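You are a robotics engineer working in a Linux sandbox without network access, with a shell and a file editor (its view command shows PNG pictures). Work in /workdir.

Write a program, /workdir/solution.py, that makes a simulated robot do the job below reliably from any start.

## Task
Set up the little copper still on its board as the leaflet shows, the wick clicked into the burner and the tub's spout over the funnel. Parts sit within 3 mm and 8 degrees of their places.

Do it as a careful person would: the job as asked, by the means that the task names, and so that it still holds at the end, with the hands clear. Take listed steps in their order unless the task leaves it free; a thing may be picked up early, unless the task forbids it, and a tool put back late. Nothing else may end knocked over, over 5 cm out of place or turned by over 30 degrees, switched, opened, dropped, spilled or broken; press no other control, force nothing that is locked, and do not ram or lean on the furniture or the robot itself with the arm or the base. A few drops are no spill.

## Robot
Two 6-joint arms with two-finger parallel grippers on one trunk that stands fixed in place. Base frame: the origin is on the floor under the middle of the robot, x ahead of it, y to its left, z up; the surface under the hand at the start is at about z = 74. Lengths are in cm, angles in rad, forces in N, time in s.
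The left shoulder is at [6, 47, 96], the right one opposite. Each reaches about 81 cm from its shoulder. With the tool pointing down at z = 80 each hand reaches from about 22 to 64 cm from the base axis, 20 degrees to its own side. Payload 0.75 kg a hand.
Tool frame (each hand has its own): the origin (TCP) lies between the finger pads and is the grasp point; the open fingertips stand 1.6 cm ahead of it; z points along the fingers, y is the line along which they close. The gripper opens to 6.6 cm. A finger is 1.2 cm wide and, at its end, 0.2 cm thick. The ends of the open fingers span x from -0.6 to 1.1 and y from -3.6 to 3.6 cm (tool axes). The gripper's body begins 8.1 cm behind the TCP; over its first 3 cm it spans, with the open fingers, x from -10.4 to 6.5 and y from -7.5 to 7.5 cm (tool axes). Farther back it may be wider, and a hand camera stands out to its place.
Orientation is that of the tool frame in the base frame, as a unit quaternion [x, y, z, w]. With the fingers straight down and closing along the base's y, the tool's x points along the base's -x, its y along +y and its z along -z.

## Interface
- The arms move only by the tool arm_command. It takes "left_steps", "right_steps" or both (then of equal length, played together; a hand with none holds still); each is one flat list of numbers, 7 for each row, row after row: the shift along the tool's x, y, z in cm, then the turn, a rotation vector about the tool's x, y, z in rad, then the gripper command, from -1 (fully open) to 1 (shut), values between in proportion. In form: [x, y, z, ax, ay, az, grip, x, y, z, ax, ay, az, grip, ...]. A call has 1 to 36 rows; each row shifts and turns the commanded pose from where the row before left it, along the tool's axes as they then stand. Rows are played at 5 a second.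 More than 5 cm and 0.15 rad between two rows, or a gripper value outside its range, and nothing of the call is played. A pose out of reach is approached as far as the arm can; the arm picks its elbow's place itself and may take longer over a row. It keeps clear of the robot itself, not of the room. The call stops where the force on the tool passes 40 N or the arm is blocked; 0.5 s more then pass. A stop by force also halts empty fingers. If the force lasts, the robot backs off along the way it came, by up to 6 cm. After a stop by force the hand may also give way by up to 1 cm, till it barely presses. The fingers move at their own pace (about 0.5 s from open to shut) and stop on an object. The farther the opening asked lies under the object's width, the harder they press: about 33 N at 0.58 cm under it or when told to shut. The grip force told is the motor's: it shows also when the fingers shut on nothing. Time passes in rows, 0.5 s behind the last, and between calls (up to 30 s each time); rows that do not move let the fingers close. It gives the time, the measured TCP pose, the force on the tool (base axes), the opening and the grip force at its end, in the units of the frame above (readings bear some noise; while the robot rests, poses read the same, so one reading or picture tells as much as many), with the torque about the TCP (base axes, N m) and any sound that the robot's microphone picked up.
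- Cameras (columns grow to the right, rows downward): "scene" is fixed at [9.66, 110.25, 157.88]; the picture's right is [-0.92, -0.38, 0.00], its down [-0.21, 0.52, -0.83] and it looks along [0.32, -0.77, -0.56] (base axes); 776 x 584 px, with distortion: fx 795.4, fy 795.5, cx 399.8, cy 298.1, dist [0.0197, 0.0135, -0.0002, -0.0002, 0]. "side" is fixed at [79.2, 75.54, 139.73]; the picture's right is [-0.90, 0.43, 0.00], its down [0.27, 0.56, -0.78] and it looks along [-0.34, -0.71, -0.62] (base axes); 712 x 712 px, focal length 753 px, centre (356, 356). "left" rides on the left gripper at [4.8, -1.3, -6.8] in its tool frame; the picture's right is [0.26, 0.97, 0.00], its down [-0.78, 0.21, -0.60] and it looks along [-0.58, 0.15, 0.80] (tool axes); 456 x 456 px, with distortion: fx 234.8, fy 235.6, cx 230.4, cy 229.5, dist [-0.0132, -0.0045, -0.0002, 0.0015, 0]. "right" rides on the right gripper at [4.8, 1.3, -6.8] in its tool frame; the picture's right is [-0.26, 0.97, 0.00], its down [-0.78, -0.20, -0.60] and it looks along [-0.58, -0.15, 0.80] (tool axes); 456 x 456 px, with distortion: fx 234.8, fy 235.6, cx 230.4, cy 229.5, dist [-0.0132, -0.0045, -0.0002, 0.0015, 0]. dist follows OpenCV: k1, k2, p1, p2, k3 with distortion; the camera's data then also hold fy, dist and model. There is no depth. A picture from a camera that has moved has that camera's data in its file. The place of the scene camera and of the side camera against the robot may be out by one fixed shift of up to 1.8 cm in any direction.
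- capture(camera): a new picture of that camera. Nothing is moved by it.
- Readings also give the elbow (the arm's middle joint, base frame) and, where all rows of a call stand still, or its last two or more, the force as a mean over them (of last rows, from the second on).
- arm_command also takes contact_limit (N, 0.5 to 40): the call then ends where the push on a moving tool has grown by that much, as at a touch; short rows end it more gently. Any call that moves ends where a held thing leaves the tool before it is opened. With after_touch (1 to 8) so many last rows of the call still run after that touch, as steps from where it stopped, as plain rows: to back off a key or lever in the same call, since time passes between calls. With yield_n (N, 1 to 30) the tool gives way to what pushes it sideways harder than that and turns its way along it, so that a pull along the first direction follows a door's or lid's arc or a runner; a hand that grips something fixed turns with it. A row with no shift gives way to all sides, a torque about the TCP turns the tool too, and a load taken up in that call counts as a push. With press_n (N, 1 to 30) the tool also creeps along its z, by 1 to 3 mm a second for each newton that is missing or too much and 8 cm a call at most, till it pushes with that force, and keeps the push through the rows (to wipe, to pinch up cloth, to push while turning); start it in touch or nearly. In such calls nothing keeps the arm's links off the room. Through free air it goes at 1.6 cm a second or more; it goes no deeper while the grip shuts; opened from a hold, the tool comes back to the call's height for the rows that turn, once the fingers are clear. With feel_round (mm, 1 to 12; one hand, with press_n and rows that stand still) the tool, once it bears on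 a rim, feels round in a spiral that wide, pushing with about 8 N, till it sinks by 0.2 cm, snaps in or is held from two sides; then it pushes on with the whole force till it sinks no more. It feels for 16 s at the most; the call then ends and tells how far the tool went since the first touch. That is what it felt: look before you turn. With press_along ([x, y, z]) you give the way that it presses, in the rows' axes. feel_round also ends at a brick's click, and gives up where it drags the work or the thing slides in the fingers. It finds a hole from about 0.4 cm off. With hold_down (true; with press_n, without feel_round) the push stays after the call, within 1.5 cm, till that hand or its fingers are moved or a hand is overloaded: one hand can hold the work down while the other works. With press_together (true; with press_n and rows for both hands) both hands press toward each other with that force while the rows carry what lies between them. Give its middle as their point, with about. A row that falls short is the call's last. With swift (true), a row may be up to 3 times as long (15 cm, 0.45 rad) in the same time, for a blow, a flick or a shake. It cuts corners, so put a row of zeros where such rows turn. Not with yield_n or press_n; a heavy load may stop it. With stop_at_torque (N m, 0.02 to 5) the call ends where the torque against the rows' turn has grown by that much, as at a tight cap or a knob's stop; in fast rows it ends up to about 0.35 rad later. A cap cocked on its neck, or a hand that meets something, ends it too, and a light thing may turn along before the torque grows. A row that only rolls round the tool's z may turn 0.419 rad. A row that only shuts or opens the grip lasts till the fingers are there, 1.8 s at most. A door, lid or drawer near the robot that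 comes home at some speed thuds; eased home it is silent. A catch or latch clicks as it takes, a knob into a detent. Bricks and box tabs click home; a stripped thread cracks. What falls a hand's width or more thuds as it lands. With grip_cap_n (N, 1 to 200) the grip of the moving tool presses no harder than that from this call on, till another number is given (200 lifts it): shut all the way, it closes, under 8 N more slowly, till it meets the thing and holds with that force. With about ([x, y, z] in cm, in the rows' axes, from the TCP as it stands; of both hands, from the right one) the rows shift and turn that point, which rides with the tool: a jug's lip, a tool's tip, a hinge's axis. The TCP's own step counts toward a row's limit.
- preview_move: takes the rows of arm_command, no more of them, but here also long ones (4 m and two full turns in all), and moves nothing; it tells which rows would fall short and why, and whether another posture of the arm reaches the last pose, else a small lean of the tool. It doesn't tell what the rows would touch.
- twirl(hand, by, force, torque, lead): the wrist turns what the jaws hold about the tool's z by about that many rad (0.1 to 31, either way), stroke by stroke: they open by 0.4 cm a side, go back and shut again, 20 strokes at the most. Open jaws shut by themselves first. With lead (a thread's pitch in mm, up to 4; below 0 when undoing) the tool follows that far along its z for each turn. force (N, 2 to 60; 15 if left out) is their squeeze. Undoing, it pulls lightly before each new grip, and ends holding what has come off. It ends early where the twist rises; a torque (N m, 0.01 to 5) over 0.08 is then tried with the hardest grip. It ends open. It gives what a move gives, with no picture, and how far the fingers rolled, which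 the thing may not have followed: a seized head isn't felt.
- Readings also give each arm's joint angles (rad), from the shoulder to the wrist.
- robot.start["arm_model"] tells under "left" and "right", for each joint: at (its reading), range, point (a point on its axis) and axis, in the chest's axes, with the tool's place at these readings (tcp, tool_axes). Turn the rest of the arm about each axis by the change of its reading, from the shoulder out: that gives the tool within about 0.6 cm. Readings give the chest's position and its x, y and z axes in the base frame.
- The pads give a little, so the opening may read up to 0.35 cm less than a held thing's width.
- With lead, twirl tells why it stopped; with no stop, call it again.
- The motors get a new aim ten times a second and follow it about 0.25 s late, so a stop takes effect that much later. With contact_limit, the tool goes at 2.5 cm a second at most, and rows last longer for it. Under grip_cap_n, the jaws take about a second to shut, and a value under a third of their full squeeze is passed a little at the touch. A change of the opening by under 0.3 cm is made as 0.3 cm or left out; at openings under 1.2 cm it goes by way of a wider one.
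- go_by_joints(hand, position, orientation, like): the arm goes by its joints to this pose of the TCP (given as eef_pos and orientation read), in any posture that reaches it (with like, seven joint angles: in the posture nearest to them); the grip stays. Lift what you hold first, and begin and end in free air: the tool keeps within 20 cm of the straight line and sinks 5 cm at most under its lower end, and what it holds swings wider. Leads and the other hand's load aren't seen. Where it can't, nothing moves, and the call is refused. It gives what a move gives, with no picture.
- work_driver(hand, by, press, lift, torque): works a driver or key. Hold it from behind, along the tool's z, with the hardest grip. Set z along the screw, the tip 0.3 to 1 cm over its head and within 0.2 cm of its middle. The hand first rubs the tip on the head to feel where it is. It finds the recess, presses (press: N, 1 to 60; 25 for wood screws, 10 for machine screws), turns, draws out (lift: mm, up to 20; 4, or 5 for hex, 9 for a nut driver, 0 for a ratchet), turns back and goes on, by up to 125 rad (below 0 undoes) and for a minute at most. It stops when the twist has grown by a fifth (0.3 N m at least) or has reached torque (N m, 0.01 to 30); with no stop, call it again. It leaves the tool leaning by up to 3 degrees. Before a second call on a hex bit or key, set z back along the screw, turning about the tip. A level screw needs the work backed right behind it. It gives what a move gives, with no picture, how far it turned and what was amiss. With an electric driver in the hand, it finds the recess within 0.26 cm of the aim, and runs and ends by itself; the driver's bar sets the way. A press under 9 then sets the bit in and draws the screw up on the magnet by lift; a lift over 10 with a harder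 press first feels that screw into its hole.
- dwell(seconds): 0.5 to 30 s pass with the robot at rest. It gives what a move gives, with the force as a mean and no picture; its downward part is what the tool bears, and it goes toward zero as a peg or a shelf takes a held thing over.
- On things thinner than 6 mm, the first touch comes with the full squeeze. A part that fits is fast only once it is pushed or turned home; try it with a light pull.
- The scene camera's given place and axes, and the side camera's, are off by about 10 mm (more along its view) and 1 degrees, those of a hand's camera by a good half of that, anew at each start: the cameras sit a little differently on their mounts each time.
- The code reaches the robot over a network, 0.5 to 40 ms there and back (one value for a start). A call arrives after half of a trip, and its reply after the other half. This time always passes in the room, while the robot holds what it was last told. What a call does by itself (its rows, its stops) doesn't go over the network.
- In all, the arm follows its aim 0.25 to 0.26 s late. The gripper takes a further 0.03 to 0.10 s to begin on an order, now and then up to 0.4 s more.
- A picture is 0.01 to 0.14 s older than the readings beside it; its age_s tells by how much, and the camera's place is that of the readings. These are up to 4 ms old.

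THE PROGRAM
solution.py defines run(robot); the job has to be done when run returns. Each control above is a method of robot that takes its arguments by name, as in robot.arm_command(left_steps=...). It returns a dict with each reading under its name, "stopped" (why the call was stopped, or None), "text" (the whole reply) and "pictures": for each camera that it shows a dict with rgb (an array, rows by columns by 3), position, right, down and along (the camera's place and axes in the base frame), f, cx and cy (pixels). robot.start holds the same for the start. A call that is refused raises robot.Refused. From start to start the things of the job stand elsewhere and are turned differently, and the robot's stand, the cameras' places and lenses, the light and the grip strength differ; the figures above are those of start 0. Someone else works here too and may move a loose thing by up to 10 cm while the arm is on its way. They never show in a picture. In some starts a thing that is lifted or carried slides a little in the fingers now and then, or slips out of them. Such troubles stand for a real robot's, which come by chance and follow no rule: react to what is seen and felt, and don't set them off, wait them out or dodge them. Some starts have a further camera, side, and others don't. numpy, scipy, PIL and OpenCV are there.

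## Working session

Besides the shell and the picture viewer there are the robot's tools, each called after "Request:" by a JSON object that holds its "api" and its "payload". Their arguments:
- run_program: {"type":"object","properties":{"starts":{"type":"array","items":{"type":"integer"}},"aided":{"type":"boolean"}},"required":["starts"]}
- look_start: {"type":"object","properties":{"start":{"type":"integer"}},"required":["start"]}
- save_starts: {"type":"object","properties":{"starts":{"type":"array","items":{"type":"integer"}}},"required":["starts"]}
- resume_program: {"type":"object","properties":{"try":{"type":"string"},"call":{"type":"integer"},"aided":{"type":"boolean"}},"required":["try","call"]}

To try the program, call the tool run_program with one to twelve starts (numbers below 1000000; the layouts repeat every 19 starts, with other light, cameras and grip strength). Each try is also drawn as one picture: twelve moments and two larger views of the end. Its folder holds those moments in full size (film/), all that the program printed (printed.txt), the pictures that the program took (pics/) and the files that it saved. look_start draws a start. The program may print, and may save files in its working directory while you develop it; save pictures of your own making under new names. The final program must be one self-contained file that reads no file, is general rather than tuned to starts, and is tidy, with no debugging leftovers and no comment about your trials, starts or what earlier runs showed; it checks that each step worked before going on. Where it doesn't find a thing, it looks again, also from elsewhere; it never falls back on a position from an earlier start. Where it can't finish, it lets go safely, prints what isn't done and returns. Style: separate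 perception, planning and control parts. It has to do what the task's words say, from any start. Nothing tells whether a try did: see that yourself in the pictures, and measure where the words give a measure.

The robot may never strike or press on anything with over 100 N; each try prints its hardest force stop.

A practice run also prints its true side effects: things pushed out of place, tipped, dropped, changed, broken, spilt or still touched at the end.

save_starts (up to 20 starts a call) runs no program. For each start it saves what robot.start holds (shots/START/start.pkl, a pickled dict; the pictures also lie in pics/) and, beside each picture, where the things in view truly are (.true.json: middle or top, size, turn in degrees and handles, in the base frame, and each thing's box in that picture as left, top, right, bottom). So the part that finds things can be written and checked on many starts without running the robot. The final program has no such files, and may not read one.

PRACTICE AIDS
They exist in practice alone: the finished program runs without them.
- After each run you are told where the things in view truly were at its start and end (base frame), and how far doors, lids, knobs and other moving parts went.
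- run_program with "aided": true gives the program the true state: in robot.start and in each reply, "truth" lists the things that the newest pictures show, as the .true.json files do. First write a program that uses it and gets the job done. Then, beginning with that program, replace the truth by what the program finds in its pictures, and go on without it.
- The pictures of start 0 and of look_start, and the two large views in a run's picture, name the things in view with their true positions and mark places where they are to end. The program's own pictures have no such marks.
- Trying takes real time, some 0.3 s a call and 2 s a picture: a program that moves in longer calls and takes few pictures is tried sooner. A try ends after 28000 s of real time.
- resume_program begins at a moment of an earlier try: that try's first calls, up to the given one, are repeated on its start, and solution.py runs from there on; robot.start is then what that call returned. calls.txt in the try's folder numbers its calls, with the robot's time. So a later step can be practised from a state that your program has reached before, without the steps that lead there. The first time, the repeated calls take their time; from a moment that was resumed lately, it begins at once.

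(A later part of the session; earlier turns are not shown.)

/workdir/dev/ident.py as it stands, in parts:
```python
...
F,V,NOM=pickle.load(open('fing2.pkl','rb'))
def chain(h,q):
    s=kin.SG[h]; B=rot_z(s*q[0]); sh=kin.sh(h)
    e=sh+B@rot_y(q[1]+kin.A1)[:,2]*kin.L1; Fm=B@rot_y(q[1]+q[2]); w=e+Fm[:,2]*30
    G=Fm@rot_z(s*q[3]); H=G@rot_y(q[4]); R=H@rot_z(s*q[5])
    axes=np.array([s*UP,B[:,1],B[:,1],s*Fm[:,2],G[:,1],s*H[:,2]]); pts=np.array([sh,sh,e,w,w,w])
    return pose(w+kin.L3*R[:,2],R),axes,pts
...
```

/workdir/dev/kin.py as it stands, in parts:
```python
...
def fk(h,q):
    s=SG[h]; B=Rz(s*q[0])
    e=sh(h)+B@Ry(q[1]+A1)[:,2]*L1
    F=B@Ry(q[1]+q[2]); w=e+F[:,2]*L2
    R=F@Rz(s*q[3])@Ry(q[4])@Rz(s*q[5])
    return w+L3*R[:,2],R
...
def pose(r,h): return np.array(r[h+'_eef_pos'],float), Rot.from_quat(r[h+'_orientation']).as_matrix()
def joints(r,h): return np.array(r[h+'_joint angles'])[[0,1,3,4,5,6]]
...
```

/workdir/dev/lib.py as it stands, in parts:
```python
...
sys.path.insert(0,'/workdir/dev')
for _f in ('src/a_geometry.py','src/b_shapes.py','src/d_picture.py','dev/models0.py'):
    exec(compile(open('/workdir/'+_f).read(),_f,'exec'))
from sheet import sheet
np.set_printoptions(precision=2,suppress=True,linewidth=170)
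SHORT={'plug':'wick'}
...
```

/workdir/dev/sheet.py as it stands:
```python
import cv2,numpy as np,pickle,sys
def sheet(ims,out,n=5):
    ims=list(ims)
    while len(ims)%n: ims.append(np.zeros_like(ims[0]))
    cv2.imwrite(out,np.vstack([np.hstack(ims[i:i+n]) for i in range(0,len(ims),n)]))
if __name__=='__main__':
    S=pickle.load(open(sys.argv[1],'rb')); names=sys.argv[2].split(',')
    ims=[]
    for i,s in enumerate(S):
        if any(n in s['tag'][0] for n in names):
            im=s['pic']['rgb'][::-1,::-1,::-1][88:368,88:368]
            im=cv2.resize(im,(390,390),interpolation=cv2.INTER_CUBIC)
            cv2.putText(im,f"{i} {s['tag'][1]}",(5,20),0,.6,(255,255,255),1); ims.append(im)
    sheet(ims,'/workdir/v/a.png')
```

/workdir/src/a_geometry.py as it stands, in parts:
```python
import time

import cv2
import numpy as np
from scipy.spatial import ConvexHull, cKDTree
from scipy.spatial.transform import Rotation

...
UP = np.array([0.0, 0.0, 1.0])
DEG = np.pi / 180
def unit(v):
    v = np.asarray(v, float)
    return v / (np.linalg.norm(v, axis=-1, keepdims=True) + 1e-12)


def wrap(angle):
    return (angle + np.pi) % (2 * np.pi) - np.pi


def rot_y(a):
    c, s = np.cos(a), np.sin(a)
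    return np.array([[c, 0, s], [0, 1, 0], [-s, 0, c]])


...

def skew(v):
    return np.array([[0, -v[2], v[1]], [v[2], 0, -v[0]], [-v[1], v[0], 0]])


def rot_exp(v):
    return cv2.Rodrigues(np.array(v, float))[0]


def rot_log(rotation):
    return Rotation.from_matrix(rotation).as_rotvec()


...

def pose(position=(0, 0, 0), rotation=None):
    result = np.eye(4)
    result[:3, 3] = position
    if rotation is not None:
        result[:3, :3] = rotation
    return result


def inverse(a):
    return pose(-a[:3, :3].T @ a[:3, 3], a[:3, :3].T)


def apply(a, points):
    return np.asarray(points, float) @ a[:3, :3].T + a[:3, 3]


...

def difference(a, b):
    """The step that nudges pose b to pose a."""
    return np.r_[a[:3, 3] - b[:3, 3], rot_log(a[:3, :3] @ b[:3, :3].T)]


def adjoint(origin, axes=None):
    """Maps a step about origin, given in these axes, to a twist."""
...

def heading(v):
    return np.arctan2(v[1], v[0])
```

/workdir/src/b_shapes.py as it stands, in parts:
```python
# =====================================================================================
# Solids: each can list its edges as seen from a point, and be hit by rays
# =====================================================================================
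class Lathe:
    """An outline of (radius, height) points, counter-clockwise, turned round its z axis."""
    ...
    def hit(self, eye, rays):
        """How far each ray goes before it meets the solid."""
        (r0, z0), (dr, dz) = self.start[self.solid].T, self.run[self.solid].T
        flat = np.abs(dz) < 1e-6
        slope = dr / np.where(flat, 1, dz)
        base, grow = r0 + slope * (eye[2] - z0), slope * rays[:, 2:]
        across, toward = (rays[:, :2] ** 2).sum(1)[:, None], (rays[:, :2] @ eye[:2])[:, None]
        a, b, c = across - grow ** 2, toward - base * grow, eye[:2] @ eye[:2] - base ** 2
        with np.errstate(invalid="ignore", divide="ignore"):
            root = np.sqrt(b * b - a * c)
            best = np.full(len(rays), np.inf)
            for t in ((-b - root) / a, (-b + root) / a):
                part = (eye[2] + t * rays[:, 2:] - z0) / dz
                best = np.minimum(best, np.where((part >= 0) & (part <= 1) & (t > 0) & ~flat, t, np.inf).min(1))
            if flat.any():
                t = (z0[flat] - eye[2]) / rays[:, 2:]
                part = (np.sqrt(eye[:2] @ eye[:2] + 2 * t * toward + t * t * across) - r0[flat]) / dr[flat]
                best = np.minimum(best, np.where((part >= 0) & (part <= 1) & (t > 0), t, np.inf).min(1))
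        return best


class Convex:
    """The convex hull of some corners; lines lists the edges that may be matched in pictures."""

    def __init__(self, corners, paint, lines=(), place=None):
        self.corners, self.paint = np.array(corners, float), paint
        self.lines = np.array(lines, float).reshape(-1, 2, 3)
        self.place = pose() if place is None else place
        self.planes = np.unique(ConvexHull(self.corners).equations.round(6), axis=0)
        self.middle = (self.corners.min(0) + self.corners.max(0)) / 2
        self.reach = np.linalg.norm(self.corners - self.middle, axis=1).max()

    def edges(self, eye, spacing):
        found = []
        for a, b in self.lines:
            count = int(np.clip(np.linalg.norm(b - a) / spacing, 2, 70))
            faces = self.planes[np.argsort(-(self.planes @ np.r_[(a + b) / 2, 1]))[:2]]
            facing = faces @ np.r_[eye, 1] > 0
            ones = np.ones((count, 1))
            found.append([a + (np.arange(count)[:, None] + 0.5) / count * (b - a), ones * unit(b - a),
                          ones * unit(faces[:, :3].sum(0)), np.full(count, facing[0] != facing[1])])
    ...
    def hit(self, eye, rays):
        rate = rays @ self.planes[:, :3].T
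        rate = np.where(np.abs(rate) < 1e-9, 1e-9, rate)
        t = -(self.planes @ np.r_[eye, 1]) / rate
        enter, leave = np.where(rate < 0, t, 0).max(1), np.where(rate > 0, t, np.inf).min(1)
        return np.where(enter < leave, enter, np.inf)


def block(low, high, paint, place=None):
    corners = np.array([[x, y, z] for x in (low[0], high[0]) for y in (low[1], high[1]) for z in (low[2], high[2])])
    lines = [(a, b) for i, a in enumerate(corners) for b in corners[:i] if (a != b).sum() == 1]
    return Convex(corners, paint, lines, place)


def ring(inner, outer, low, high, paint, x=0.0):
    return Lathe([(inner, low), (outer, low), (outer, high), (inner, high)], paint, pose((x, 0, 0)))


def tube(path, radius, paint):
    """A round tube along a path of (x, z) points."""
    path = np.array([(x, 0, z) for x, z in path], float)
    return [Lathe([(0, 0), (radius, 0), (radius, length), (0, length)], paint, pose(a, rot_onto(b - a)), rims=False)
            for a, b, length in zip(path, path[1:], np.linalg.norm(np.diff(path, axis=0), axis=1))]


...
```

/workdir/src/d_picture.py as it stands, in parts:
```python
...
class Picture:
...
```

View /workdir/v/a.png

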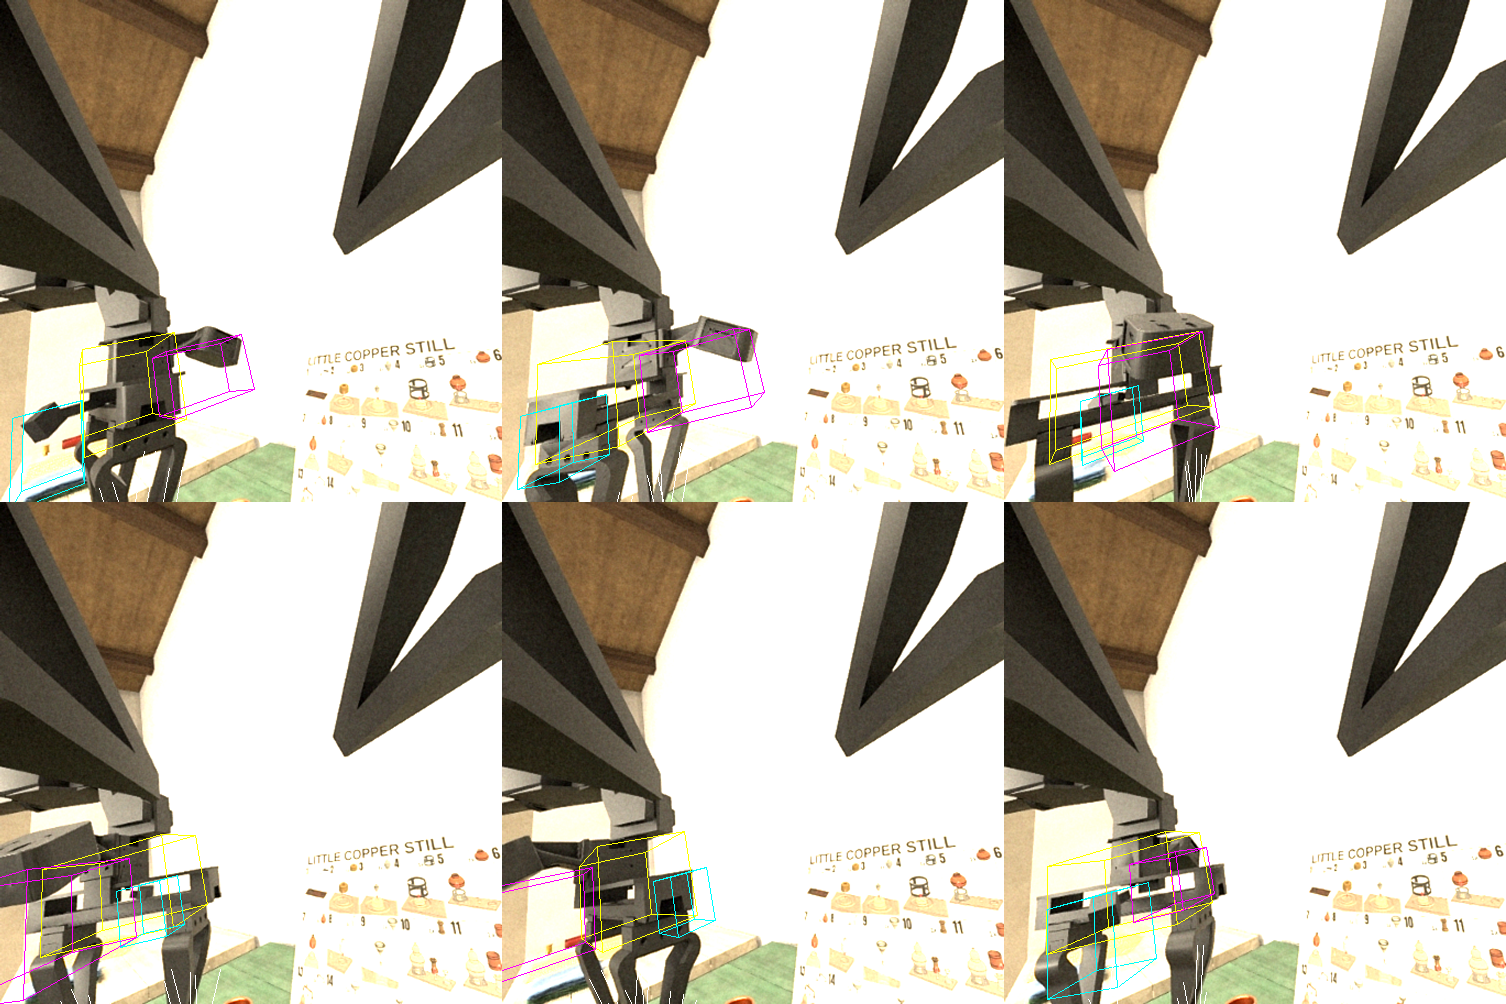

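```bash
cd /workdir/dev
python - <<'EOF'
from lib import *
import kin
S=pickle.load(open('/workdir/runs/005_start10/shots.pkl','rb'))
s=S[10]; print({k:v for k,v in s['r'].items() if k.startswith('left') or k=='time_s'}); print({k:v for k,v in s['pic'].items() if k!='rgb'})
np.set_printoptions(precision=3)
for h in ('left','right'):
    E=[];E2=[]
    for s in S:
        if s['cam']!=h: continue
        told=Picture(h,s['pic']).told
        p,R=kin.fk(h,kin.joints(s['r'],h)); M=inverse(pose(p,R))@told
        p2,R2=kin.pose(s['r'],h); M2=inverse(pose(p2,R2))@told
        E.append(np.r_[M[:3,3],rot_log(M[:3,:3])]);E2.append(np.r_[M2[:3,3],rot_log(M2[:3,:3])])
    E=np.array(E);E2=np.array(E2); print(h,'fk',E.mean(0),E.std(0)*[10,10,10,1e3,1e3,1e3],'\n eef',E2.mean(0),E2.std(0)*[10,10,10,1e3,1e3,1e3])
L=pickle.load(open('/workdir/runs/005_start10/log.pkl','rb')); print(type(L),len(L))
EOF
```

```text
{'time_s': 65.5, 'left_eef_pos': [42.62, 55.06, 79.46], 'left_orientation': [0.809, 0.562, -0.14, 0.106], 'left_contact_force': [2.0, 1.5, 4.1], 'left_ft_torque': [-0.05, 0.13, -0.07], 'left_gripper_width': 6.6, 'left_finger_force': 0.0, 'left_joint angles': [-0.361, 0.515, 0.0, 1.829, 0.316, 1.045, -2.484], 'left_elbow': [24.7, 53.98, 119.19], "left joints allow a turn about the tool's z of": [0.524, -5.411]}
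{'position': array([43.68, 61.93, 84.07]), 'right': array([ 0.99, -0.11, -0.08]), 'down': array([ 0.  , -0.56,  0.83]), 'along': array([-0.13, -0.82, -0.55]), 'f': 234.8, 'cx': 230.4, 'cy': 229.5, 'fy': 235.6, 'dist': array([-0.01, -0.  , -0.  ,  0.  ,  0.  ]), 'model': 'radial', 'age_s': 0.112}
left fk [ 4.795 -1.258 -6.695 -0.544 -0.418  1.263] [0.592 0.501 0.328 1.132 1.084 0.93 ] 
 eef [ 4.798 -1.256 -6.687 -0.543 -0.418  1.264] [0.512 0.463 0.288 1.059 1.227 1.038]
right fk [ 4.719  1.253 -6.739 -0.449 -0.582  1.76 ] [0.586 0.495 0.37  1.025 1.321 1.137] 
 eef [ 4.722  1.249 -6.732 -0.449 -0.582  1.759] [0.472 0.432 0.336 1.186 1.347 0.745]
<class 'dict'> 2
```

```bash
cd /workdir/dev && python - <<'EOF'
from lib import *
import kin
L=pickle.load(open('/workdir/runs/005_start10/log.pkl','rb'))
src=open('ident.py').read(); exec(src[src.index('def chain'):src.index("for h in ('left'")])
def grav(h,q):
    P,ax,pt=chain(h,q); e,w=pt[2],pt[3]
    ms=[(.8,(pt[0]+e)/2,2),(.5,(e+w)/2,3),(.3,w,4),(.7,apply(P,[0,0,-11]),6)]
    return np.array([sum(m*9.81*ax[j]@np.cross(c-pt[j],-UP)/100 for m,c,k in ms if j<k) for j in range(6)])
for h in L:
    Q=np.array([l['q'] for l in L[h]]); R=np.array([kin.joints(l['r'],h) for l in L[h]]); G=np.array([grav(h,q) for q in Q])
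    lag=(R-Q)[1:]*1000; d=np.diff(Q,axis=0)*1000; G=G[1:]
    okk=np.abs(lag).max(1)<60
    print(h,len(lag),okk.sum())
    for j in range(6):
        for sg in (1,-1):
            m=okk&(sg*d[:,j]>60)
            if m.sum()<4: continue
            A=np.c_[np.ones(m.sum()),G[m,j]] if j in(1,2,3,4) else np.ones((m.sum(),1))
            x=np.linalg.lstsq(A,lag[m,j],rcond=None)[0]; e=lag[m,j]-A@x
            print('  j',j,'dir',sg,'n',m.sum(),'fit',x,'mean %.1f'%lag[m,j].mean(),'mad %.1f'%(1.48*np.median(np.abs(e))),'g %.2f..%.2f'%(G[m,j].min(),G[m,j].max()))
EOF
```

```text
left 161 129
  j 0 dir 1 n 17 fit [-5.48] mean -5.5 mad 2.5 g 0.00..0.00
  j 0 dir -1 n 22 fit [3.61] mean 3.6 mad 2.0 g 0.00..0.00
  j 1 dir 1 n 55 fit [-38.07   4.61] mean -8.6 mad 7.1 g 2.99..9.01
  j 1 dir -1 n 58 fit [3.64 4.78] mean 30.7 mad 5.5 g 1.77..8.55
  j 2 dir 1 n 65 fit [-1.33 -5.34] mean -17.3 mad 7.6 g 0.73..3.78
  j 2 dir -1 n 58 fit [ 88.99 -26.86] mean -1.2 mad 14.5 g 2.65..3.68
  j 3 dir 1 n 40 fit [-0.22 -4.65] mean -0.2 mad 10.1 g -0.33..0.34
  j 3 dir -1 n 35 fit [ 13.4  -17.09] mean 11.6 mad 8.4 g -0.33..0.40
  j 4 dir 1 n 58 fit [-0.15 -3.32] mean 0.1 mad 6.0 g -0.31..0.24
  j 4 dir -1 n 62 fit [12.46 -0.87] mean 12.5 mad 6.3 g -0.40..0.24
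  j 5 dir 1 n 46 fit [-11.62] mean -11.6 mad 7.6 g -0.00..0.00
  j 5 dir -1 n 49 fit [2.55] mean 2.5 mad 6.6 g -0.00..0.00
right 128 116
  j 0 dir 1 n 15 fit [-3.42] mean -3.4 mad 2.0 g 0.00..0.00
  j 0 dir -1 n 15 fit [3.1] mean 3.1 mad 1.9 g 0.00..0.00
  j 1 dir 1 n 46 fit [-41.17   3.04] mean -20.0 mad 16.7 g 2.90..9.16
  j 1 dir -1 n 51 fit [-11.9   5.4] mean 20.4 mad 11.7 g 1.77..8.77
  j 2 dir 1 n 55 fit [ 7.24 -7.29] mean -15.8 mad 13.2 g 1.11..3.92
  j 2 dir -1 n 51 fit [-26.33   5.7 ] mean -6.8 mad 22.6 g 2.78..3.92
  j 3 dir 1 n 31 fit [-6.14 13.21] mean -6.8 mad 11.6 g -0.35..0.33
  j 3 dir -1 n 31 fit [3.51 6.86] mean 3.9 mad 11.3 g -0.35..0.33
  j 4 dir 1 n 56 fit [15.25 -7.87] mean 15.5 mad 28.8 g -0.34..0.25
  j 4 dir -1 n 55 fit [22.09 -5.05] mean 22.1 mad 21.4 g -0.37..0.25
  j 5 dir 1 n 41 fit [-4.98] mean -5.0 mad 9.1 g -0.00..0.00
  j 5 dir -1 n 40 fit [7.88] mean 7.9 mad 10.4 g -0.00..0.00
```

```bash
cd /workdir && python - <<'EOF'
import re
s=open('src/a_geometry.py').read()
s=s.replace('''import time

import cv2
import numpy as np
from scipy.spatial import ConvexHull, cKDTree
''','''from dataclasses import dataclass, replace
from functools import cached_property

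import cv2
import numpy as np
from scipy.spatial import ConvexHull, cKDTree
''')
old=s[s.index('def rot_y'):s.index('def skew')]
s=s.replace(old,'''def rot_about(axis, angle):
    """Turns about x, y or z (axis 0, 1 or 2), one for each angle."""
    i, j = (axis + 1) % 3, (axis + 2) % 3
    result = np.zeros(np.shape(angle) + (3, 3))
    result[..., axis, axis] = 1
    result[..., i, i] = result[..., j, j] = np.cos(angle)
    result[..., j, i] = np.sin(angle)
    result[..., i, j] = -result[..., j, i]
    return result


def rot_y(angle):
    return rot_about(1, angle)


def rot_z(angle):
    return rot_about(2, angle)


''')
old=s[s.index('def rot_exp'):s.index('def rot_log')]
s=s.replace(old,'''def rot_exp(v):
    return Rotation.from_rotvec(v).as_matrix()


''')
old=s[s.index('def pose('):s.index('def difference')]
s=s.replace(old,'''def pose(position=(0, 0, 0), rotation=np.eye(3)):
    result = np.zeros(np.broadcast_shapes(np.shape(position)[:-1], np.shape(rotation)[:-2]) + (4, 4))
    result[..., :3, :3], result[..., :3, 3], result[..., 3, 3] = rotation, position, 1
    return result


def inverse(a):
    return np.linalg.inv(a)


def apply(a, points):
    """Points given in frame a, as seen from outside; many poses give many sets of points."""
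    return np.asarray(points, float) @ np.swapaxes(a[..., :3, :3], -1, -2) + (a[:3, 3] if a.ndim == 2 else a[..., None, :3, 3])


def shifted(a, shift):
    return pose(a[..., :3, 3] + shift, a[..., :3, :3])


def nudged(a, step):
    """The pose a, shifted by step[:3] and turned about its own origin by step[3:]."""
    return pose(a[..., :3, 3] + step[..., :3], rot_exp(step[..., 3:]) @ a[..., :3, :3])


''')
s=s.replace('''def heading(v):
    return np.arctan2(v[1], v[0])
''','''def heading(v):
    return np.arctan2(v[..., 1], v[..., 0])


def angle_between(a, b):
    return np.arccos(np.clip((unit(a) * unit(b)).sum(-1), -1, 1))


def grid(*axes):
    return np.stack(np.meshgrid(*axes, indexing="ij"), -1).reshape(-1, len(axes))


def thinned(points, spacing):
    """Some of the points, no two of them nearer than spacing (one number, or one for each point)."""
    near = cKDTree(points).query_ball_point(points, spacing)
    keep = np.ones(len(points), bool)
    for index, others in enumerate(near):
        if keep[index]:
            keep[[other for other in others if other > index]] = False
    return points[keep]
''')
open('src/a_geometry.py','w').write(s)

s=open('src/b_shapes.py').read()
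s=s.replace("# Solids: each can list its edges as seen from a point, and be hit by rays","# Solids: each lists its edges as seen from a point, is hit by rays and tells distances")
s=s.replace('''        return best


class Convex''','''        return best

    def distance(self, points):
        """From each point to the surface; below zero inside."""
        offset = np.c_[np.hypot(points[:, 0], points[:, 1]), points[:, 2]][:, None] - self.start[self.solid]
        run = self.run[self.solid]
        along = np.clip((offset * run).sum(-1) / (run * run).sum(-1), 0, 1)
        level = offset[..., 1] / np.where(np.abs(run[:, 1]) < 1e-9, 1e-9, run[:, 1])
        inside = ((level >= 0) & (level < 1) & (level * run[:, 0] > offset[..., 0])).sum(1) % 2
        return np.linalg.norm(offset - along[..., None] * run, axis=-1).min(1) * (1 - 2 * inside)

    def skin(self, spacing):
        """Points all over the surface."""
        points = []
        for start, run in zip(self.start[self.solid], self.run[self.solid]):
            for r, z in np.linspace(start, start + run, int(np.linalg.norm(run) / spacing) + 1, endpoint=False):
                angle = np.linspace(0, 2 * np.pi, int(2 * np.pi * r / spacing) + 1, endpoint=False) + 7 * z
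                points.append(r * rot_z(angle)[..., 0] + z * UP)
        return np.vstack(points)


class Convex''')
s=s.replace('''        return np.where(enter < leave, enter, np.inf)
''','''        return np.where(enter < leave, enter, np.inf)

    def distance(self, points):
        return (points @ self.planes[:, :3].T + self.planes[:, 3]).max(1)

    def skin(self, spacing):
        points = [self.corners]
        for a, b, c in self.corners[ConvexHull(self.corners).simplices]:
            shares = grid(*[np.linspace(0, 1, int(np.linalg.norm(end - a) / spacing) + 2) for end in (b, c)])
            points.append(a + shares[shares.sum(1) < 1 + 1e-9] @ [b - a, c - a])
        return np.vstack(points)
''')
s+='''

def skin_of(shape, spacing):
    return thinned(np.vstack([apply(solid.place, solid.skin(spacing / 2)) for solid in shape]), spacing)
'''
open('src/b_shapes.py','w').write(s)
EOF
cat > src/c_parts.py <<'EOF'

# =====================================================================================
# The kit: shapes (origin under the middle, z up), how each part is held, and where it goes
# =====================================================================================

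TABLE = 74.0

SHAPES = {
    "board": [block((-15, -6.5, 0), (15, 6.5, 1.2), "walnut"),
              ring(4.53, 4.78, 1.2, 1.8, "brass", -8), ring(2.42, 2.68, 1.2, 1.8, "brass", -8),
              ring(2.14, 2.4, 1.2, 1.8, "brass", 11.5),
              Lathe([(0, 1.2), (0.78, 1.2), (0.78, 2.7), (0.6, 2.9), (0, 2.9)], "brass", pose((4, 0, 0)))],
    "holder": [block((-17.35, -2.6, 0), (17.35, 2.6, 0.7), "oak"),
               ring(0.6, 1.19, 0.7, 5.05, "oak", -2.95), ring(0.6, 1.19, 0.7, 2.12, "oak", 9.05),
               ring(0.4, 1.19, 0.7, 2.92, "oak", -8.95),
               ring(0.67, 1.19, 0.7, 2.1, "oak", -14.8), ring(0.67, 1.19, 0.7, 2.1, "oak", 14.8)],
    "leaflet": [block((-21, 0, 0), (21, 0.5, 29.7), "paper", pose((0, 0, 0.2), rot_about(0, -27 * DEG)))],
    "burner": [Lathe([(0, 0), (2.3, 0), (2.3, 2.14), (1.92, 2.6), (0.72, 2.6), (0.65, 2.46), (0.65, 1.5), (0, 1.5)],
                     "brass")],
    "wick": [Lathe([(0, 0), (0.58, 0), (0.58, 0.83), (1, 0.83), (1, 1.74), (0, 1.74)], "steel"),
             Lathe([(0, 1.74), (0.36, 1.74), (0.36, 2.6), (0, 2.6)], "cotton")],
    "trivet": [ring(4.02, 4.4, 0, 1.16, "iron"), ring(4.02, 4.4, 5.0, 6.2, "iron")]
    + [block((4.09, -0.78, 1.16), (4.33, 0.78, 5.0), "iron", pose(rotation=rot_z(turn * DEG)))
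       for turn in (45, 135, 225, 315)],
    "boiler": [Lathe([(0, 0), (3.88, 0), (3.88, 0.6), (4.74, 0.6), (5.39, 2.43), (5.28, 4.73), (4.11, 6.45),
                      (2.64, 7.28), (2.64, 8.8), (2.38, 8.8), (2.38, 6.74), (1.99, 6.74), (1.99, 6.5), (4, 5),
                      (4, 1), (0, 1)], "copper")],
    "sieve": [Lathe([(0, 0), (2.2, 0), (2.2, 0.26), (0.29, 0.26), (0.29, 2.06), (0.74, 2.06), (0.74, 2.94),
                     (0.61, 3.2), (0, 3.2)], "steel")],
    "helmet": [Lathe([(0, 0), (2.12, 0), (2.12, 0.8), (2.62, 0.8), (2.9, 2.8), (2.05, 4.42), (0.93, 5.32), (0, 5.32)],
                     "copper"),
               Lathe([(0.62, 5.32), (0.94, 5.32), (0.94, 6.6), (0.69, 6.6), (0.62, 6.45)], "brass")],
    "flask": [Lathe([(0, 0), (2, 0), (2, 3.53), (0.98, 4.37), (0.98, 5.6), (0.7, 5.6), (0.7, 4.37), (0, 4.37)],
                    "glass")],
    "funnel": [Lathe([(0, 0), (0.56, 0), (0.56, 1.0), (1.07, 1.0), (1.07, 1.35), (1.9, 2.13), (1.9, 3.1),
                      (1.69, 3.1), (1.69, 2.08), (0, 1)], "enamel")],
    "pillar": [Lathe([(0, 0), (2.41, 0), (2.41, 1.26), (1.71, 1.7), (1.7, 6.47), (2.6, 7.18), (2.6, 7.8),
                      (1.38, 7.8), (1.38, 8.25), (1.2, 8.5), (0, 8.5)], "oak")],
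    "tub": [Lathe([(0, 0), (3.57, 0), (3.57, 7.8), (3.28, 7.8), (3.28, 1.12), (0, 1.12)], "copper")]
    + tube([(3.5, 2.07), (7.1, 1.65), (7.5, 1.36), (7.5, 0.62)], 0.3, "brass"),
    "coil": [Lathe([(0, 0), (3.2, 0), (3.2, 0.29), (0, 0.29)], "copper"),
             Lathe([(2.1, 0.29), (2.89, 0.29), (2.89, 5.7), (2.1, 5.7)], "copper", rims=False),
             Lathe([(0, 6.52), (0.92, 6.52), (0.92, 8.4), (0.69, 8.4), (0.62, 8.25), (0.62, 7), (0, 7)], "brass")],
    "pipe": tube([(-6, 4.45), (-6, 6.08), (-5.87, 6.68), (-5.14, 6.97), (5.24, 5.57), (5.96, 4.76), (6, 3.81),
                  (6, 1.53)], 0.52, "copper")
    + [Lathe([(0, 6.45), (0.69, 6.45), (0.69, 9.1), (0.46, 9.1), (0.46, 7.4), (0, 7.4)], "brass", pose((-2.4, 0, 0)))]
    + [Lathe([(0, 0), (0.5, 0), (0.5, 1.19), (0.94, 1.19), (0.94, 1.55), (0, 1.55)], "brass", pose(foot))
       for foot in ((-6, 0, 2.9), (6, 0, 0))],
    "thermometer": [Lathe([(0, 0), (0.3, 0), (0.3, 2.3), (1.9, 2.3), (1.9, 3.2), (1.78, 3.4), (0, 3.4)], "steel")],
}


@dataclass(frozen=True)
class Hold:
    """The fingers close on a band of this radius; their tips stay above height tip and reach past the contact."""
    radius: float
    tip: float
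    reach: float
    wall: float = 0.0
    x: float = 0.0
    force: float = 200.0

    @property
    def width(self):
        return self.wall or 2 * self.radius


@dataclass(frozen=True)
class Seat:
    """A part's origin ends at this offset on its base, after sliding in by depth."""
    base: str
    offset: tuple
    depth: float


HOLDS = {
    "burner": Hold(2.3, 0.85, 0.55),
    "wick": Hold(1.0, 0.9, 0.35),
    "trivet": Hold(4.21, 4.9, 0.65, wall=0.38),
    "boiler": Hold(2.64, 7.4, 0.55),
    "sieve": Hold(0.74, 1.9, 0.5),
    "helmet": Hold(0.94, 5.45, 0.45),
    "flask": Hold(2.0, 2.1, 0.7, force=15.0),
    "funnel": Hold(1.9, 1.9, 0.5),
    "pillar": Hold(2.6, 6.7, 0.6),
    "tub": Hold(3.43, 6.5, 0.65, wall=0.29),
    "coil": Hold(0.92, 7.05, 0.55),
    "pipe": Hold(0.69, 7.6, 0.6, x=-2.4),
    "thermometer": Hold(1.9, 2.1, 0.5),
}

# In the leaflet's order.
SEATS = {
    "burner": Seat("board", (-8, 0, 1.2), 0.6),
    "wick": Seat("burner", (0, 0, 1.77), 0.83),
    "trivet": Seat("board", (-8, 0, 1.2), 0.6),
    "boiler": Seat("trivet", (0, 0, 5.6), 0.6),
    "sieve": Seat("boiler", (0, 0, 6.74), 2.06),
    "helmet": Seat("boiler", (0, 0, 8.0), 0.8),
    "flask": Seat("board", (11.5, 0, 1.2), 0.6),
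    "funnel": Seat("flask", (0, 0, 4.6), 1.0),
    "pillar": Seat("board", (4, 0, 1.2), 1.7),
    "tub": Seat("pillar", (0, 0, 7.8), 0.7),
    "coil": Seat("tub", (0, 0, 1.12), 6.68),
    "pipe": Seat("coil", (-6, 0, 7.21), 1.19),
    "thermometer": Seat("pipe", (-2.4, 0, 6.8), 2.3),
}

# Parts whose turn about their upright axis matters, and parts that may wait in the holder.
KEYED = ("tub", "pipe")
IN_HOLDER = {"pipe": (3.05, 0, 0.95), "thermometer": (-8.95, 0, 1.3)}

# =====================================================================================
# The robot: its hands' shapes and its arms' linkage
# =====================================================================================

SIDES = ("left", "right")
OPEN = 6.6
PLATFORM = [block((-30, -70, 60), (20.5, 70, 83.5), "robot")]


def finger_shape(sign):
    """One finger in the tool frame, with the gripper shut."""
    corner = {name: np.multiply(point, (1, sign, 1)) for name, point in dict(
        front=(0.69, 0, 1.6), back=(-0.31, 0, 1.6), front_out=(0.7, 0.14, 1.6), back_out=(-0.31, 0.15, 1.6),
        knee=(1.74, 0.54, -3.75), knee_out=(1.75, 2.58, -3.79), heel=(-2.66, 0.64, -5.21),
        heel_out=(-2.66, 2.54, -5.21), window=(0.05, 0.19, -0.17), window_front=(0.91, 0.55, -4.26),
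        window_back=(-1.76, 0.65, -5.51)).items()}
    lines = [("front", "back"), ("back", "heel"), ("front_out", "knee_out"), ("front", "knee"),
             ("window", "window_front"), ("window", "window_back")]
    root = [(x, sign * y, z) for y in (0.75, 2.9)
            for x, z in ((1.85, -3.85), (2.9, -5.1), (2.65, -8.2), (-2.05, -8.2), (-2.75, -6.2), (-2.66, -5.21))]
    blade = [point for name, point in corner.items() if not name.startswith("window")]
    return [Convex(blade, "robot", [(corner[a], corner[b]) for a, b in lines]), Convex(root, "robot")]


def palm_shape(camera_y):
    """The rail, the camera, the box on the far side and the motor."""
    return [block((-2.6, -7.5, -11.3), (2.6, 7.5, -8.1), "robot"),
            block((2.6, camera_y - 1.3, -10.6), (6.5, camera_y + 1.3, -8.1), "robot"),
            block((-10.6, -2.6, -15), (-2.6, 2.6, -9.5), "robot"),
            block((-3, -3.5, -22), (3, 3.5, -11.3), "robot")]


FINGERS = {sign: finger_shape(sign) for sign in (1, -1)}
PALMS = {"left": palm_shape(-1.3), "right": palm_shape(1.3)}
LIMB = [Lathe([(0, -2), (4, -2), (4, 32), (0, 32)], "robot")]


def tool_axes(bearing, pitch):
    """Fingers pointing down, then swung up by pitch toward the bearing; they close along a level line."""
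    return rot_z(bearing) @ rot_y(np.pi - np.asarray(pitch))


@dataclass(frozen=True)
class Linkage:
    """One arm: the pose of its shoulder, and what is to be added to its six joints' readings."""
    sign: int
    base: np.ndarray
    offsets: np.ndarray

    UPPER, BEND, FORE, HAND = np.hypot(30, 5.955), np.arctan2(5.955, 30), 30.0, 19.98
    LOW = np.array([-1.75, -1.815, 0.58, -3.054, -1.832, -3.054])
    HIGH = np.array([1.75, 1.221, 3.0, 3.054, 2.199, 3.054])

    @classmethod
    def nominal(cls, side):
        sign = -1 if side == "left" else 1
        return cls(sign, pose((6, -47 * sign, 96)), np.zeros(6))

    def frames(self, joints):
        """For each row of joints: the six joints' frames, each after its own turn."""
        q = np.moveaxis(joints + self.offsets, -1, 0)
        waist = self.base @ pose(rotation=rot_z(self.sign * q[0]))
        upper = waist @ pose(rotation=rot_y(q[1] + self.BEND))
        fore = upper @ pose(self.UPPER * UP, rot_y(q[2] - self.BEND))
        roll = fore @ pose(self.FORE * UP, rot_z(self.sign * q[3]))
        bend = roll @ pose(rotation=rot_y(q[4]))
        return waist, upper, fore, roll, bend, bend @ pose(self.HAND * UP, rot_z(self.sign * q[5]))

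    def tool(self, joints):
        return self.frames(joints)[-1]

    def twists(self, joints):
        """The tool's twist for a turn of each joint, as columns."""
        frames = np.array(self.frames(joints))
        axes = frames[np.arange(6), :3, [2, 1, 1, 2, 1, 2]] * np.array([self.sign, 1, 1] + [self.sign, 1, self.sign])[:, None]
        return np.c_[np.cross(frames[:, :3, 3], axes), axes].T

    def solve(self, tools, like=np.zeros(6)):
        """The joints for these tool poses, with the wrist turned over or not as is nearest to like."""
        local = inverse(self.base) @ tools
        wrist = local[..., :3, 3] - self.HAND * local[..., :3, 2]
        bearing, level = heading(wrist), np.hypot(wrist[..., 0], wrist[..., 1])
        cosine = (level ** 2 + wrist[..., 2] ** 2 - self.UPPER ** 2 - self.FORE ** 2) / (2 * self.UPPER * self.FORE)
        elbow = np.arccos(np.clip(cosine, -1, 1))
        upper = np.arctan2(level, wrist[..., 2]) - np.arctan2(np.sin(elbow), self.UPPER / self.FORE + np.cos(elbow))
        rest = np.swapaxes(rot_z(bearing) @ rot_y(upper + elbow), -1, -2) @ local[..., :3, :3]
        plain = np.stack([self.sign * bearing, upper - self.BEND, elbow + self.BEND,
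                          self.sign * heading(rest[..., 2]), np.arccos(np.clip(rest[..., 2, 2], -1, 1)),
                          self.sign * np.arctan2(rest[..., 2, 1], -rest[..., 2, 0])], -1)
        plain, over = (wrap(q - self.offsets) for q in (plain, plain * [1, 1, 1, 1, -1, 1] + [0, 0, 0, np.pi, 0, np.pi]))
        nearer = ((plain - like) ** 2 - (over - like) ** 2) @ [0, 0, 0, 2, 1, 1] < 0
        return np.where(nearer[..., None], plain, over)

    def room(self, joints):
        """How far the joints stay from their limits; the elbow's limit keeps the arm from stretching out."""
        return np.minimum(joints - self.LOW, self.HIGH - joints).min(-1)
EOF
python - <<'EOF'
import sys; sys.path.insert(0,'/workdir/dev')
for f in ('a_geometry','b_shapes','c_parts'): exec(open(f'/workdir/src/{f}.py').read())
import kin
for h in SIDES:
    L=Linkage.nominal(h); q=np.array([.3,.2,1.2,.4,.9,-.5]); p,R=kin.fk(h,q); T=L.tool(q)
    print(np.abs(T-pose(p,R)).max(), L.solve(T)-q, L.solve(L.tool(np.array([q,q*[1,1,1,1,-1,1]]))))
    J=L.twists(q); d=np.array([1,2,-1,3,1,2])*1e-5
    print(np.abs(adjoint(T[:3,3])@difference(L.tool(q+d),T)-J@d).max())
print({n:len(skin_of(s,1.0)) for n,s in SHAPES.items()})
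print(SHAPES['tub'][0].distance(np.array([[0,0,5.],[3.4,0,5],[0,0,.5],[5,0,9],[0,0,-1]])))
EOF
```

```text
1.1102230246251565e-16 [-1.66533454e-16  1.66533454e-16 -6.66133815e-16 -1.11022302e-16
  3.33066907e-16  0.00000000e+00] [[ 0.3  0.2  1.2  0.4  0.9 -0.5]
 [ 0.3  0.2  1.2  0.4 -0.9 -0.5]]
4.892331982760123e-08
1.1102230246251565e-16 [-1.66533454e-16  1.66533454e-16 -6.66133815e-16 -1.11022302e-16
  3.33066907e-16  0.00000000e+00] [[ 0.3  0.2  1.2  0.4  0.9 -0.5]
 [ 0.3  0.2  1.2  0.4 -0.9 -0.5]]
4.892331982760123e-08
{'board': 666, 'holder': 254, 'leaflet': 883, 'burner': 52, 'wick': 9, 'trivet': 98, 'boiler': 357, 'sieve': 19, 'helmet': 77, 'flask': 49, 'funnel': 23, 'pillar': 96, 'tub': 165, 'coil': 119, 'pipe': 49, 'thermometer': 23}
[ 3.28       -0.12       -0.5         1.86678869  1.        ]
```

```bash
cd /workdir && cat > src/h_arm.py <<'EOF'

# =====================================================================================
# Control: driving the soft joints
# =====================================================================================


class Trouble(Exception):
    """A step did not work."""


class JointLag:
    """Learns how far each joint rests from its aim: a sag, and a band of friction either side of it."""

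    def __init__(self):
        self.guess = np.c_[[0, -18, -9, 0, 6, 0], [4, 19, 9, 5, 5, 6]] * 1e-3
        self.cov = np.array([np.diag([0.01, band]) ** 2 for band in (0.002, 0.005, 0.004, 0.003, 0.003, 0.003)])

    def at(self, joints, way):
        stretch = 30 * (np.sin(joints[..., 1] + Linkage.BEND) + np.sin(joints[..., 1] + joints[..., 2]))
        return self.guess[:, 0] - way * self.guess[:, 1] + np.multiply.outer(stretch, [0, 0.0007, 0, 0, 0, 0])

    def learn(self, joints, aim, way, travelled):
        surprise = joints - aim - self.at(joints, way)
        self.cov[:, 0, 0] += 0.0005 ** 2 + (0.01 * travelled) ** 2
        for j in np.flatnonzero(np.abs(way) == 1):
            row = np.array([1, -way[j]])
            gain = self.cov[j] @ row / (row @ self.cov[j] @ row + (0.0015 if j < 3 else 0.004) ** 2)
            self.guess[j] += gain * surprise[j]
            self.cov[j] -= np.outer(gain, row @ self.cov[j])
        self.guess[:, 1] = np.clip(self.guess[:, 1], 0.001, 0.035)


class Arm:
    """Plays paths of joint readings as rows of arm_command."""

    ROW_SHIFT, ROW_TURN = 4.6, 0.14

    def __init__(self, robot, side):
        self.robot, self.side, self.linkage, self.lag = robot, side, Linkage.nominal(side), JointLag()
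        self.grip = -1.0
        self.take(robot.start)
        self.aim = self.joints - self.lag.at(self.joints, 0)

    def take(self, reply):
        self.reply = reply
        self.joints = np.array(reply[self.side + "_joint angles"])[[0, 1, 3, 4, 5, 6]]
        self.width = reply[self.side + "_gripper_width"]

    def take_aim_afresh(self):
        """Tells the robot its aim outright, since rows count from an aim that a stop has changed."""
        self.aim = self.joints - self.lag.at(self.joints, 0)
        tool = self.linkage.tool(self.aim)
        self.take(self.robot.go_by_joints(hand=self.side, position=tool[:3, 3].tolist(),
                                          orientation=Rotation.from_matrix(tool[:3, :3]).as_quat().tolist(),
                                          like=np.insert(self.aim, 2, 0).tolist()))

    def rows_to(self, aim):
        for count in range(1, 200):
            tools = self.linkage.tool(np.linspace(self.aim, aim, count + 1))
            steps = inverse(tools[:-1]) @ tools[1:]
            shifts, turns = steps[:, :3, 3], rot_log(steps[:, :3, :3])
            if max(np.linalg.norm(shifts, axis=1).max() / self.ROW_SHIFT,
                   np.linalg.norm(turns, axis=1).max() / self.ROW_TURN) < 1:
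                break
        self.aim = aim
        return np.c_[shifts, turns, np.full(count, self.grip)].round(6).tolist()

    def send(self, rows, **options):
        for first in range(0, len(rows), 36):
            steps = [number for row in rows[first:first + 36] for number in row]
            self.take(self.robot.arm_command(**{self.side + "_steps": steps}, **options))
            if self.reply["stopped"] or "out of reach" in self.reply["text"]:
                reason = self.reply["stopped"] or "out of reach"
                self.take_aim_afresh()
                raise Trouble(f"the {self.side} arm stopped: {reason}")

    def follow(self, path, free=True, relax=True):
        """Leads each joint by its friction, so that the readings follow the path; then lets the lead go."""
        path = np.array(path)
        steps = np.diff(np.r_[[self.joints], path], axis=0)
        least = np.array([0.3, 0.3, 0.5, 2, 2, 3]) * 1e-3 / len(path)
        ways = np.clip(steps / least, -1, 1)
        ways = np.where(np.abs(ways) < 1, 0, ways)
        rows = self.rows_to(self.joints - self.lag.at(self.joints, 0.8 * ways[0]))
        for joints, way in zip(path, ways):
            rows += self.rows_to(joints - self.lag.at(joints, way))
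        driven = self.aim
        if relax:
            rows += self.rows_to(driven) + self.rows_to(path[-1] - self.lag.at(path[-1], 0))
        self.send(rows)
        if free:
            self.lag.learn(self.joints, driven, ways[-1], np.abs(steps).sum(0).max())

    def set_opening(self, opening, force=200.0):
        self.grip = float(np.clip(1 - 2 * opening / OPEN, -1, 1))
        self.send(self.rows_to(self.aim), grip_cap_n=force)
EOF
cat > dev/load.py <<'EOF'
import glob,sys,pickle,os,time
for _f in sorted(glob.glob('/workdir/src/*.py')):
    exec(compile(open(_f).read(),_f,'exec'))
np.set_printoptions(precision=2,suppress=True,linewidth=170)
EOF
cat > solution.py <<'EOF'
exec(open('/workdir/dev/load.py').read())
def run(robot):
    rng=np.random.default_rng(0); out=[]
    A={h:Arm(robot,h) for h in SIDES}
    def told(a):
        d=robot.capture(camera=a.side)['pictures'][a.side]; return Picture(a.side,d).told
    for h in SIDES:
        a=A[h]; sg=1 if h=='left' else -1
        q0=a.joints.copy(); t0=robot.start['time_s']; a.take_aim_afresh(); print('sync',(a.joints-q0)*1e3,a.reply['time_s'],a.reply['text'][:200])
        a.follow([a.linkage.solve(pose((30,38*sg,103),tool_axes(0,.1)))])
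    for h,relax in (('left',True),('left',False),('right',True),('right',False)):
        a=A[h]; sg=1 if h=='left' else -1; L=a.linkage
        M=inverse(L.tool(a.joints))@told(a)
        def now():
            a.joints=L.solve(told(a)@inverse(M),a.joints); return L.tool(a.joints)
        for k in range(3):
            T=pose((rng.uniform(45,54),sg*rng.uniform(3,20),rng.uniform(92,95)),tool_axes(-sg*rng.uniform(.3,.9),rng.uniform(.55,.75)))
            q=L.solve(T); t0=a.reply['time_s']; a.follow([q],relax=relax); e=difference(now(),T)
            print(h,relax,'transit',e*[10,10,10,1e3,1e3,1e3],'dt %.1f'%(a.reply['time_s']-t0))
            for step in ((0,0,-2.5),(0,0,0),tuple(rng.normal(0,.15,2))+(0,),(0,0,0),tuple(rng.normal(0,.1,2))+(-.5,),(0,0,-1.2),(0,0,3)):
                T=shifted(T,step); q=L.solve(T,a.joints); n=int(np.linalg.norm(step)/1)+1
                t0=a.reply['time_s']; q0=a.joints; a.follow(np.linspace(a.joints,q,n+1)[1:],relax=relax); e=difference(now(),T)
                print('   ',np.array(step),'err',e*[10,10,10,1e3,1e3,1e3],'dq',(q-q0)*1e3,'eq',(a.joints-q)*1e3)
                out.append((h,relax,step,e))
        print(a.lag.guess.T*1e3)
        if not relax: a.follow([a.linkage.solve(pose((30,38*sg,103),tool_axes(0,.1)))])
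    for relax in (True,False):
        E=np.array([o[3] for o in out if o[1]==relax]); print(relax,'rms',np.sqrt((E**2).mean(0))*[10,10,10,1e3,1e3,1e3])
EOF
sed -i 's/precision=2/precision=1/' dev/load.py
```

```text
(no output)
```

Request:
{"api": "run_program", "payload": {"starts": [0], "aided": true}}

```text
start 0: the program ran to its end; ended at 144 s after 202 calls; force stops 0; side effects: none; picture: runs/010_start0/film.png
truly, at the start (base frame, cm): still board middle [53.0, 5.0, 75.5], turned -90.0 degrees; spirit burner middle [42.5, 47.9, 75.3], turned 29.0 degrees; iron trivet middle [45.8, 27.8, 77.1], turned -105.0 degrees; copper boiler middle [61.6, 29.0, 78.4], turned -88.0 degrees; mash sieve middle [66.6, 11.0, 75.6], turned -98.0 degrees; copper helmet middle [51.6, 43.9, 77.3], turned -105.0 degrees; oak pillar middle [64.6, -38.1, 78.3], turned 83.0 degrees; cooling tub middle [61.6, -27.6, 77.9], turned -1.0 degrees; copper coil middle [65.1, -7.6, 78.2], turned 12.0 degrees; swan neck pipe middle [35.2, -1.8, 79.5], turned -88.0 degrees; dial thermometer middle [39.6, 15.7, 75.7], turned 118.0 degrees; blue flask middle [62.5, -17.8, 76.8], turned 169.0 degrees; small funnel middle [44.1, -20.7, 75.5], turned 142.0 degrees; wick plug middle [34.2, 31.1, 75.0], turned 54.0 degrees; pipe holder middle [35.1, 1.2, 76.5], turned -88.0 degrees
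truly, at the end (base frame, cm): still board middle [53.0, 5.0, 75.5], turned -90.0 degrees; spirit burner middle [42.5, 47.9, 75.3], turned 29.0 degrees; iron trivet middle [45.8, 27.8, 77.1], turned -105.0 degrees; copper boiler middle [61.6, 29.0, 78.4], turned -88.0 degrees; mash sieve middle [66.6, 11.0, 75.6], turned -98.0 degrees; copper helmet middle [51.6, 43.9, 77.3], turned -105.0 degrees; oak pillar middle [64.6, -38.1, 78.3], turned 83.0 degrees; cooling tub middle [61.6, -27.6, 77.9], turned -1.0 degrees; copper coil middle [65.1, -7.6, 78.2], turned 12.0 degrees; swan neck pipe middle [35.2, -1.8, 79.5], turned -88.0 degrees; dial thermometer middle [39.6, 15.7, 75.7], turned 118.0 degrees; blue flask middle [62.5, -17.8, 76.8], turned 169.0 degrees; small funnel middle [44.1, -20.7, 75.5], turned 142.0 degrees; wick plug middle [34.2, 31.1, 75.0], turned 54.0 degrees
1  0.1 -0.5] err [ 0.3  1.3  2.9  7.2 -9.8  4.8] dq [ 1.2 17.8 -2.8 -3.2 -5.7  8.1] eq [  0.9  -4.6   2.4  -3.3 -10.4   0.5]
    [ 0.   0.  -1.2] err [-0.7 -0.9  0.2  1.8 -4.9  1.7] dq [ -0.9  24.5  10.8 -23.1 -21.1  27.8] eq [-0.3 -4.5  9.5 -9.7 -9.5  7.5]
    [0 0 3] err [-1.  -2.  -0.7  2.  -5.9 -1. ] dq [  0.3 -43.  -45.5  68.8  89.5 -71.4] eq [ -0.7  -6.3  15.9 -14.  -14.3  13.1]
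right False transit [ 1.3  0.6  2.3 -2.  -9.1  3.1] dt 1.3
    [ 0.   0.  -2.5] err [-3.  -1.6 -1.2  6.3  1.8  5.3] dq [  -1.    45.5   29.8  120.4  -49.4 -123.6] eq [ -4.2  -5.6  16.4  43.5   0.3 -46.7]
    [0 0 0] err [-2.3 -1.8 -1.2  4.2  3.8  0.2] dq [  4.2   5.6 -16.4 -43.5  -0.3  46.7] eq [ -3.6  -4.6  12.9  26.3  -0.1 -25.7]
    [-0.1  0.   0. ] err [-1.2 -0.7 -0.3 11.4  2.1  1.7] dq [  5.5   2.4  -9.1 -25.1  -2.2  25.6] eq [ -4.6  -2.3   9.1  45.1   2.  -42.3]
    [0 0 0] err [-1.7 -0.1 -0.6  0.2  3.7  1.6] dq [  4.6   2.3  -9.1 -45.1  -2.   42.3] eq [ 0.4 -2.1  4.7  3.1  1.9 -2.4]
    [ 0.1  0.  -0.5] err [-0.5  1.2  3.4 12.6 -1.9  0.2] dq [ -1.1  14.2  -4.9  20.6  -9.6 -23.3] eq [ -0.7  -6.4   2.9  27.9   2.7 -21. ]
    [ 0.   0.  -1.2] err [-2.5  0.5  0.5 11.7 -0.4  5.4] dq [  0.7  29.6   6.4  41.3 -24.  -52.5] eq [ -1.6  -5.2  12.2  53.3   2.  -52.2]
    [0 0 3] err [-2.1  0.   1.5  2.2 -3.4 -1.4] dq [   1.6  -50.9  -38.4 -212.6   54.6  222.3] eq [ 2.4 -8.8 10.8  7.1 -6.4 -4.9]
right False transit [-2.4  0.2  3.5 10.6  1.   3.4] dt 1.2
    [ 0.   0.  -2.5] err [-1.6  3.  -0.2  7.3 -1.4  6.4] dq [  0.5  49.7  19.3  24.1 -62.9 -32.6] eq [  3.8   1.1   2.   23.4  -6.4 -21.5]
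    [0 0 0] err [ 1.1 -0.9 -0.9  2.8 -3.1  0.5] dq [ -3.8  -1.1  -2.  -23.4   6.4  21.5] eq [ -3.2   1.6   2.7  15.5  -6.9 -18.1]
    [-0.  -0.2  0. ] err [-0.5 -1.1 -1.3 -3.5 -1.  -2.1] dq [ 0.7 -4.9  2.9 -8.7  5.3  9.5] eq [ 0.5 -0.8  5.6 -9.  -4.6  7.8]
    [0 0 0] err [-0.6 -0.6 -1.1  1.  -0.2  3.9] dq [-0.5  0.8 -5.6  9.   4.6 -7.8] eq [ -1.7  -0.6   5.5  16.8  -3.6 -20.1]
    [ 0.1 -0.1 -0.5] err [ 1.4  0.4  2.9  8.4 -7.2  2.8] dq [-1.8  8.8 -0.5  1.9 -7.8 -1.5] eq [ -2.7  -2.7  -0.6  23.8  -4.9 -25.6]
    [ 0.   0.  -1.2] err [-1.5 -1.   0.5  1.1  0.6 -0.9] dq [  2.7  23.3  11.1   9.8 -24.2  -9.8] eq [-0.1 -5.9  8.8  5.1 -2.8 -3.8]
    [0 0 3] err [-1.4 -1.  -0.9 -3.1  2.2  0.2] dq [  0.1 -43.6 -38.  -79.9  77.   83.1] eq [ 0.2 -2.8  6.3 -2.6 -0.1  1.6]
[[ 1.  -5.4  3.  -0.9  5.3 -0.8]
 [ 2.7 19.1  7.3  3.5  3.5  2.9]]
True rms [1.5 1.1 1.7 3.9 4.1 3.6]
False rms [1.2 1.1 1.8 4.9 3.9 3.1]
```

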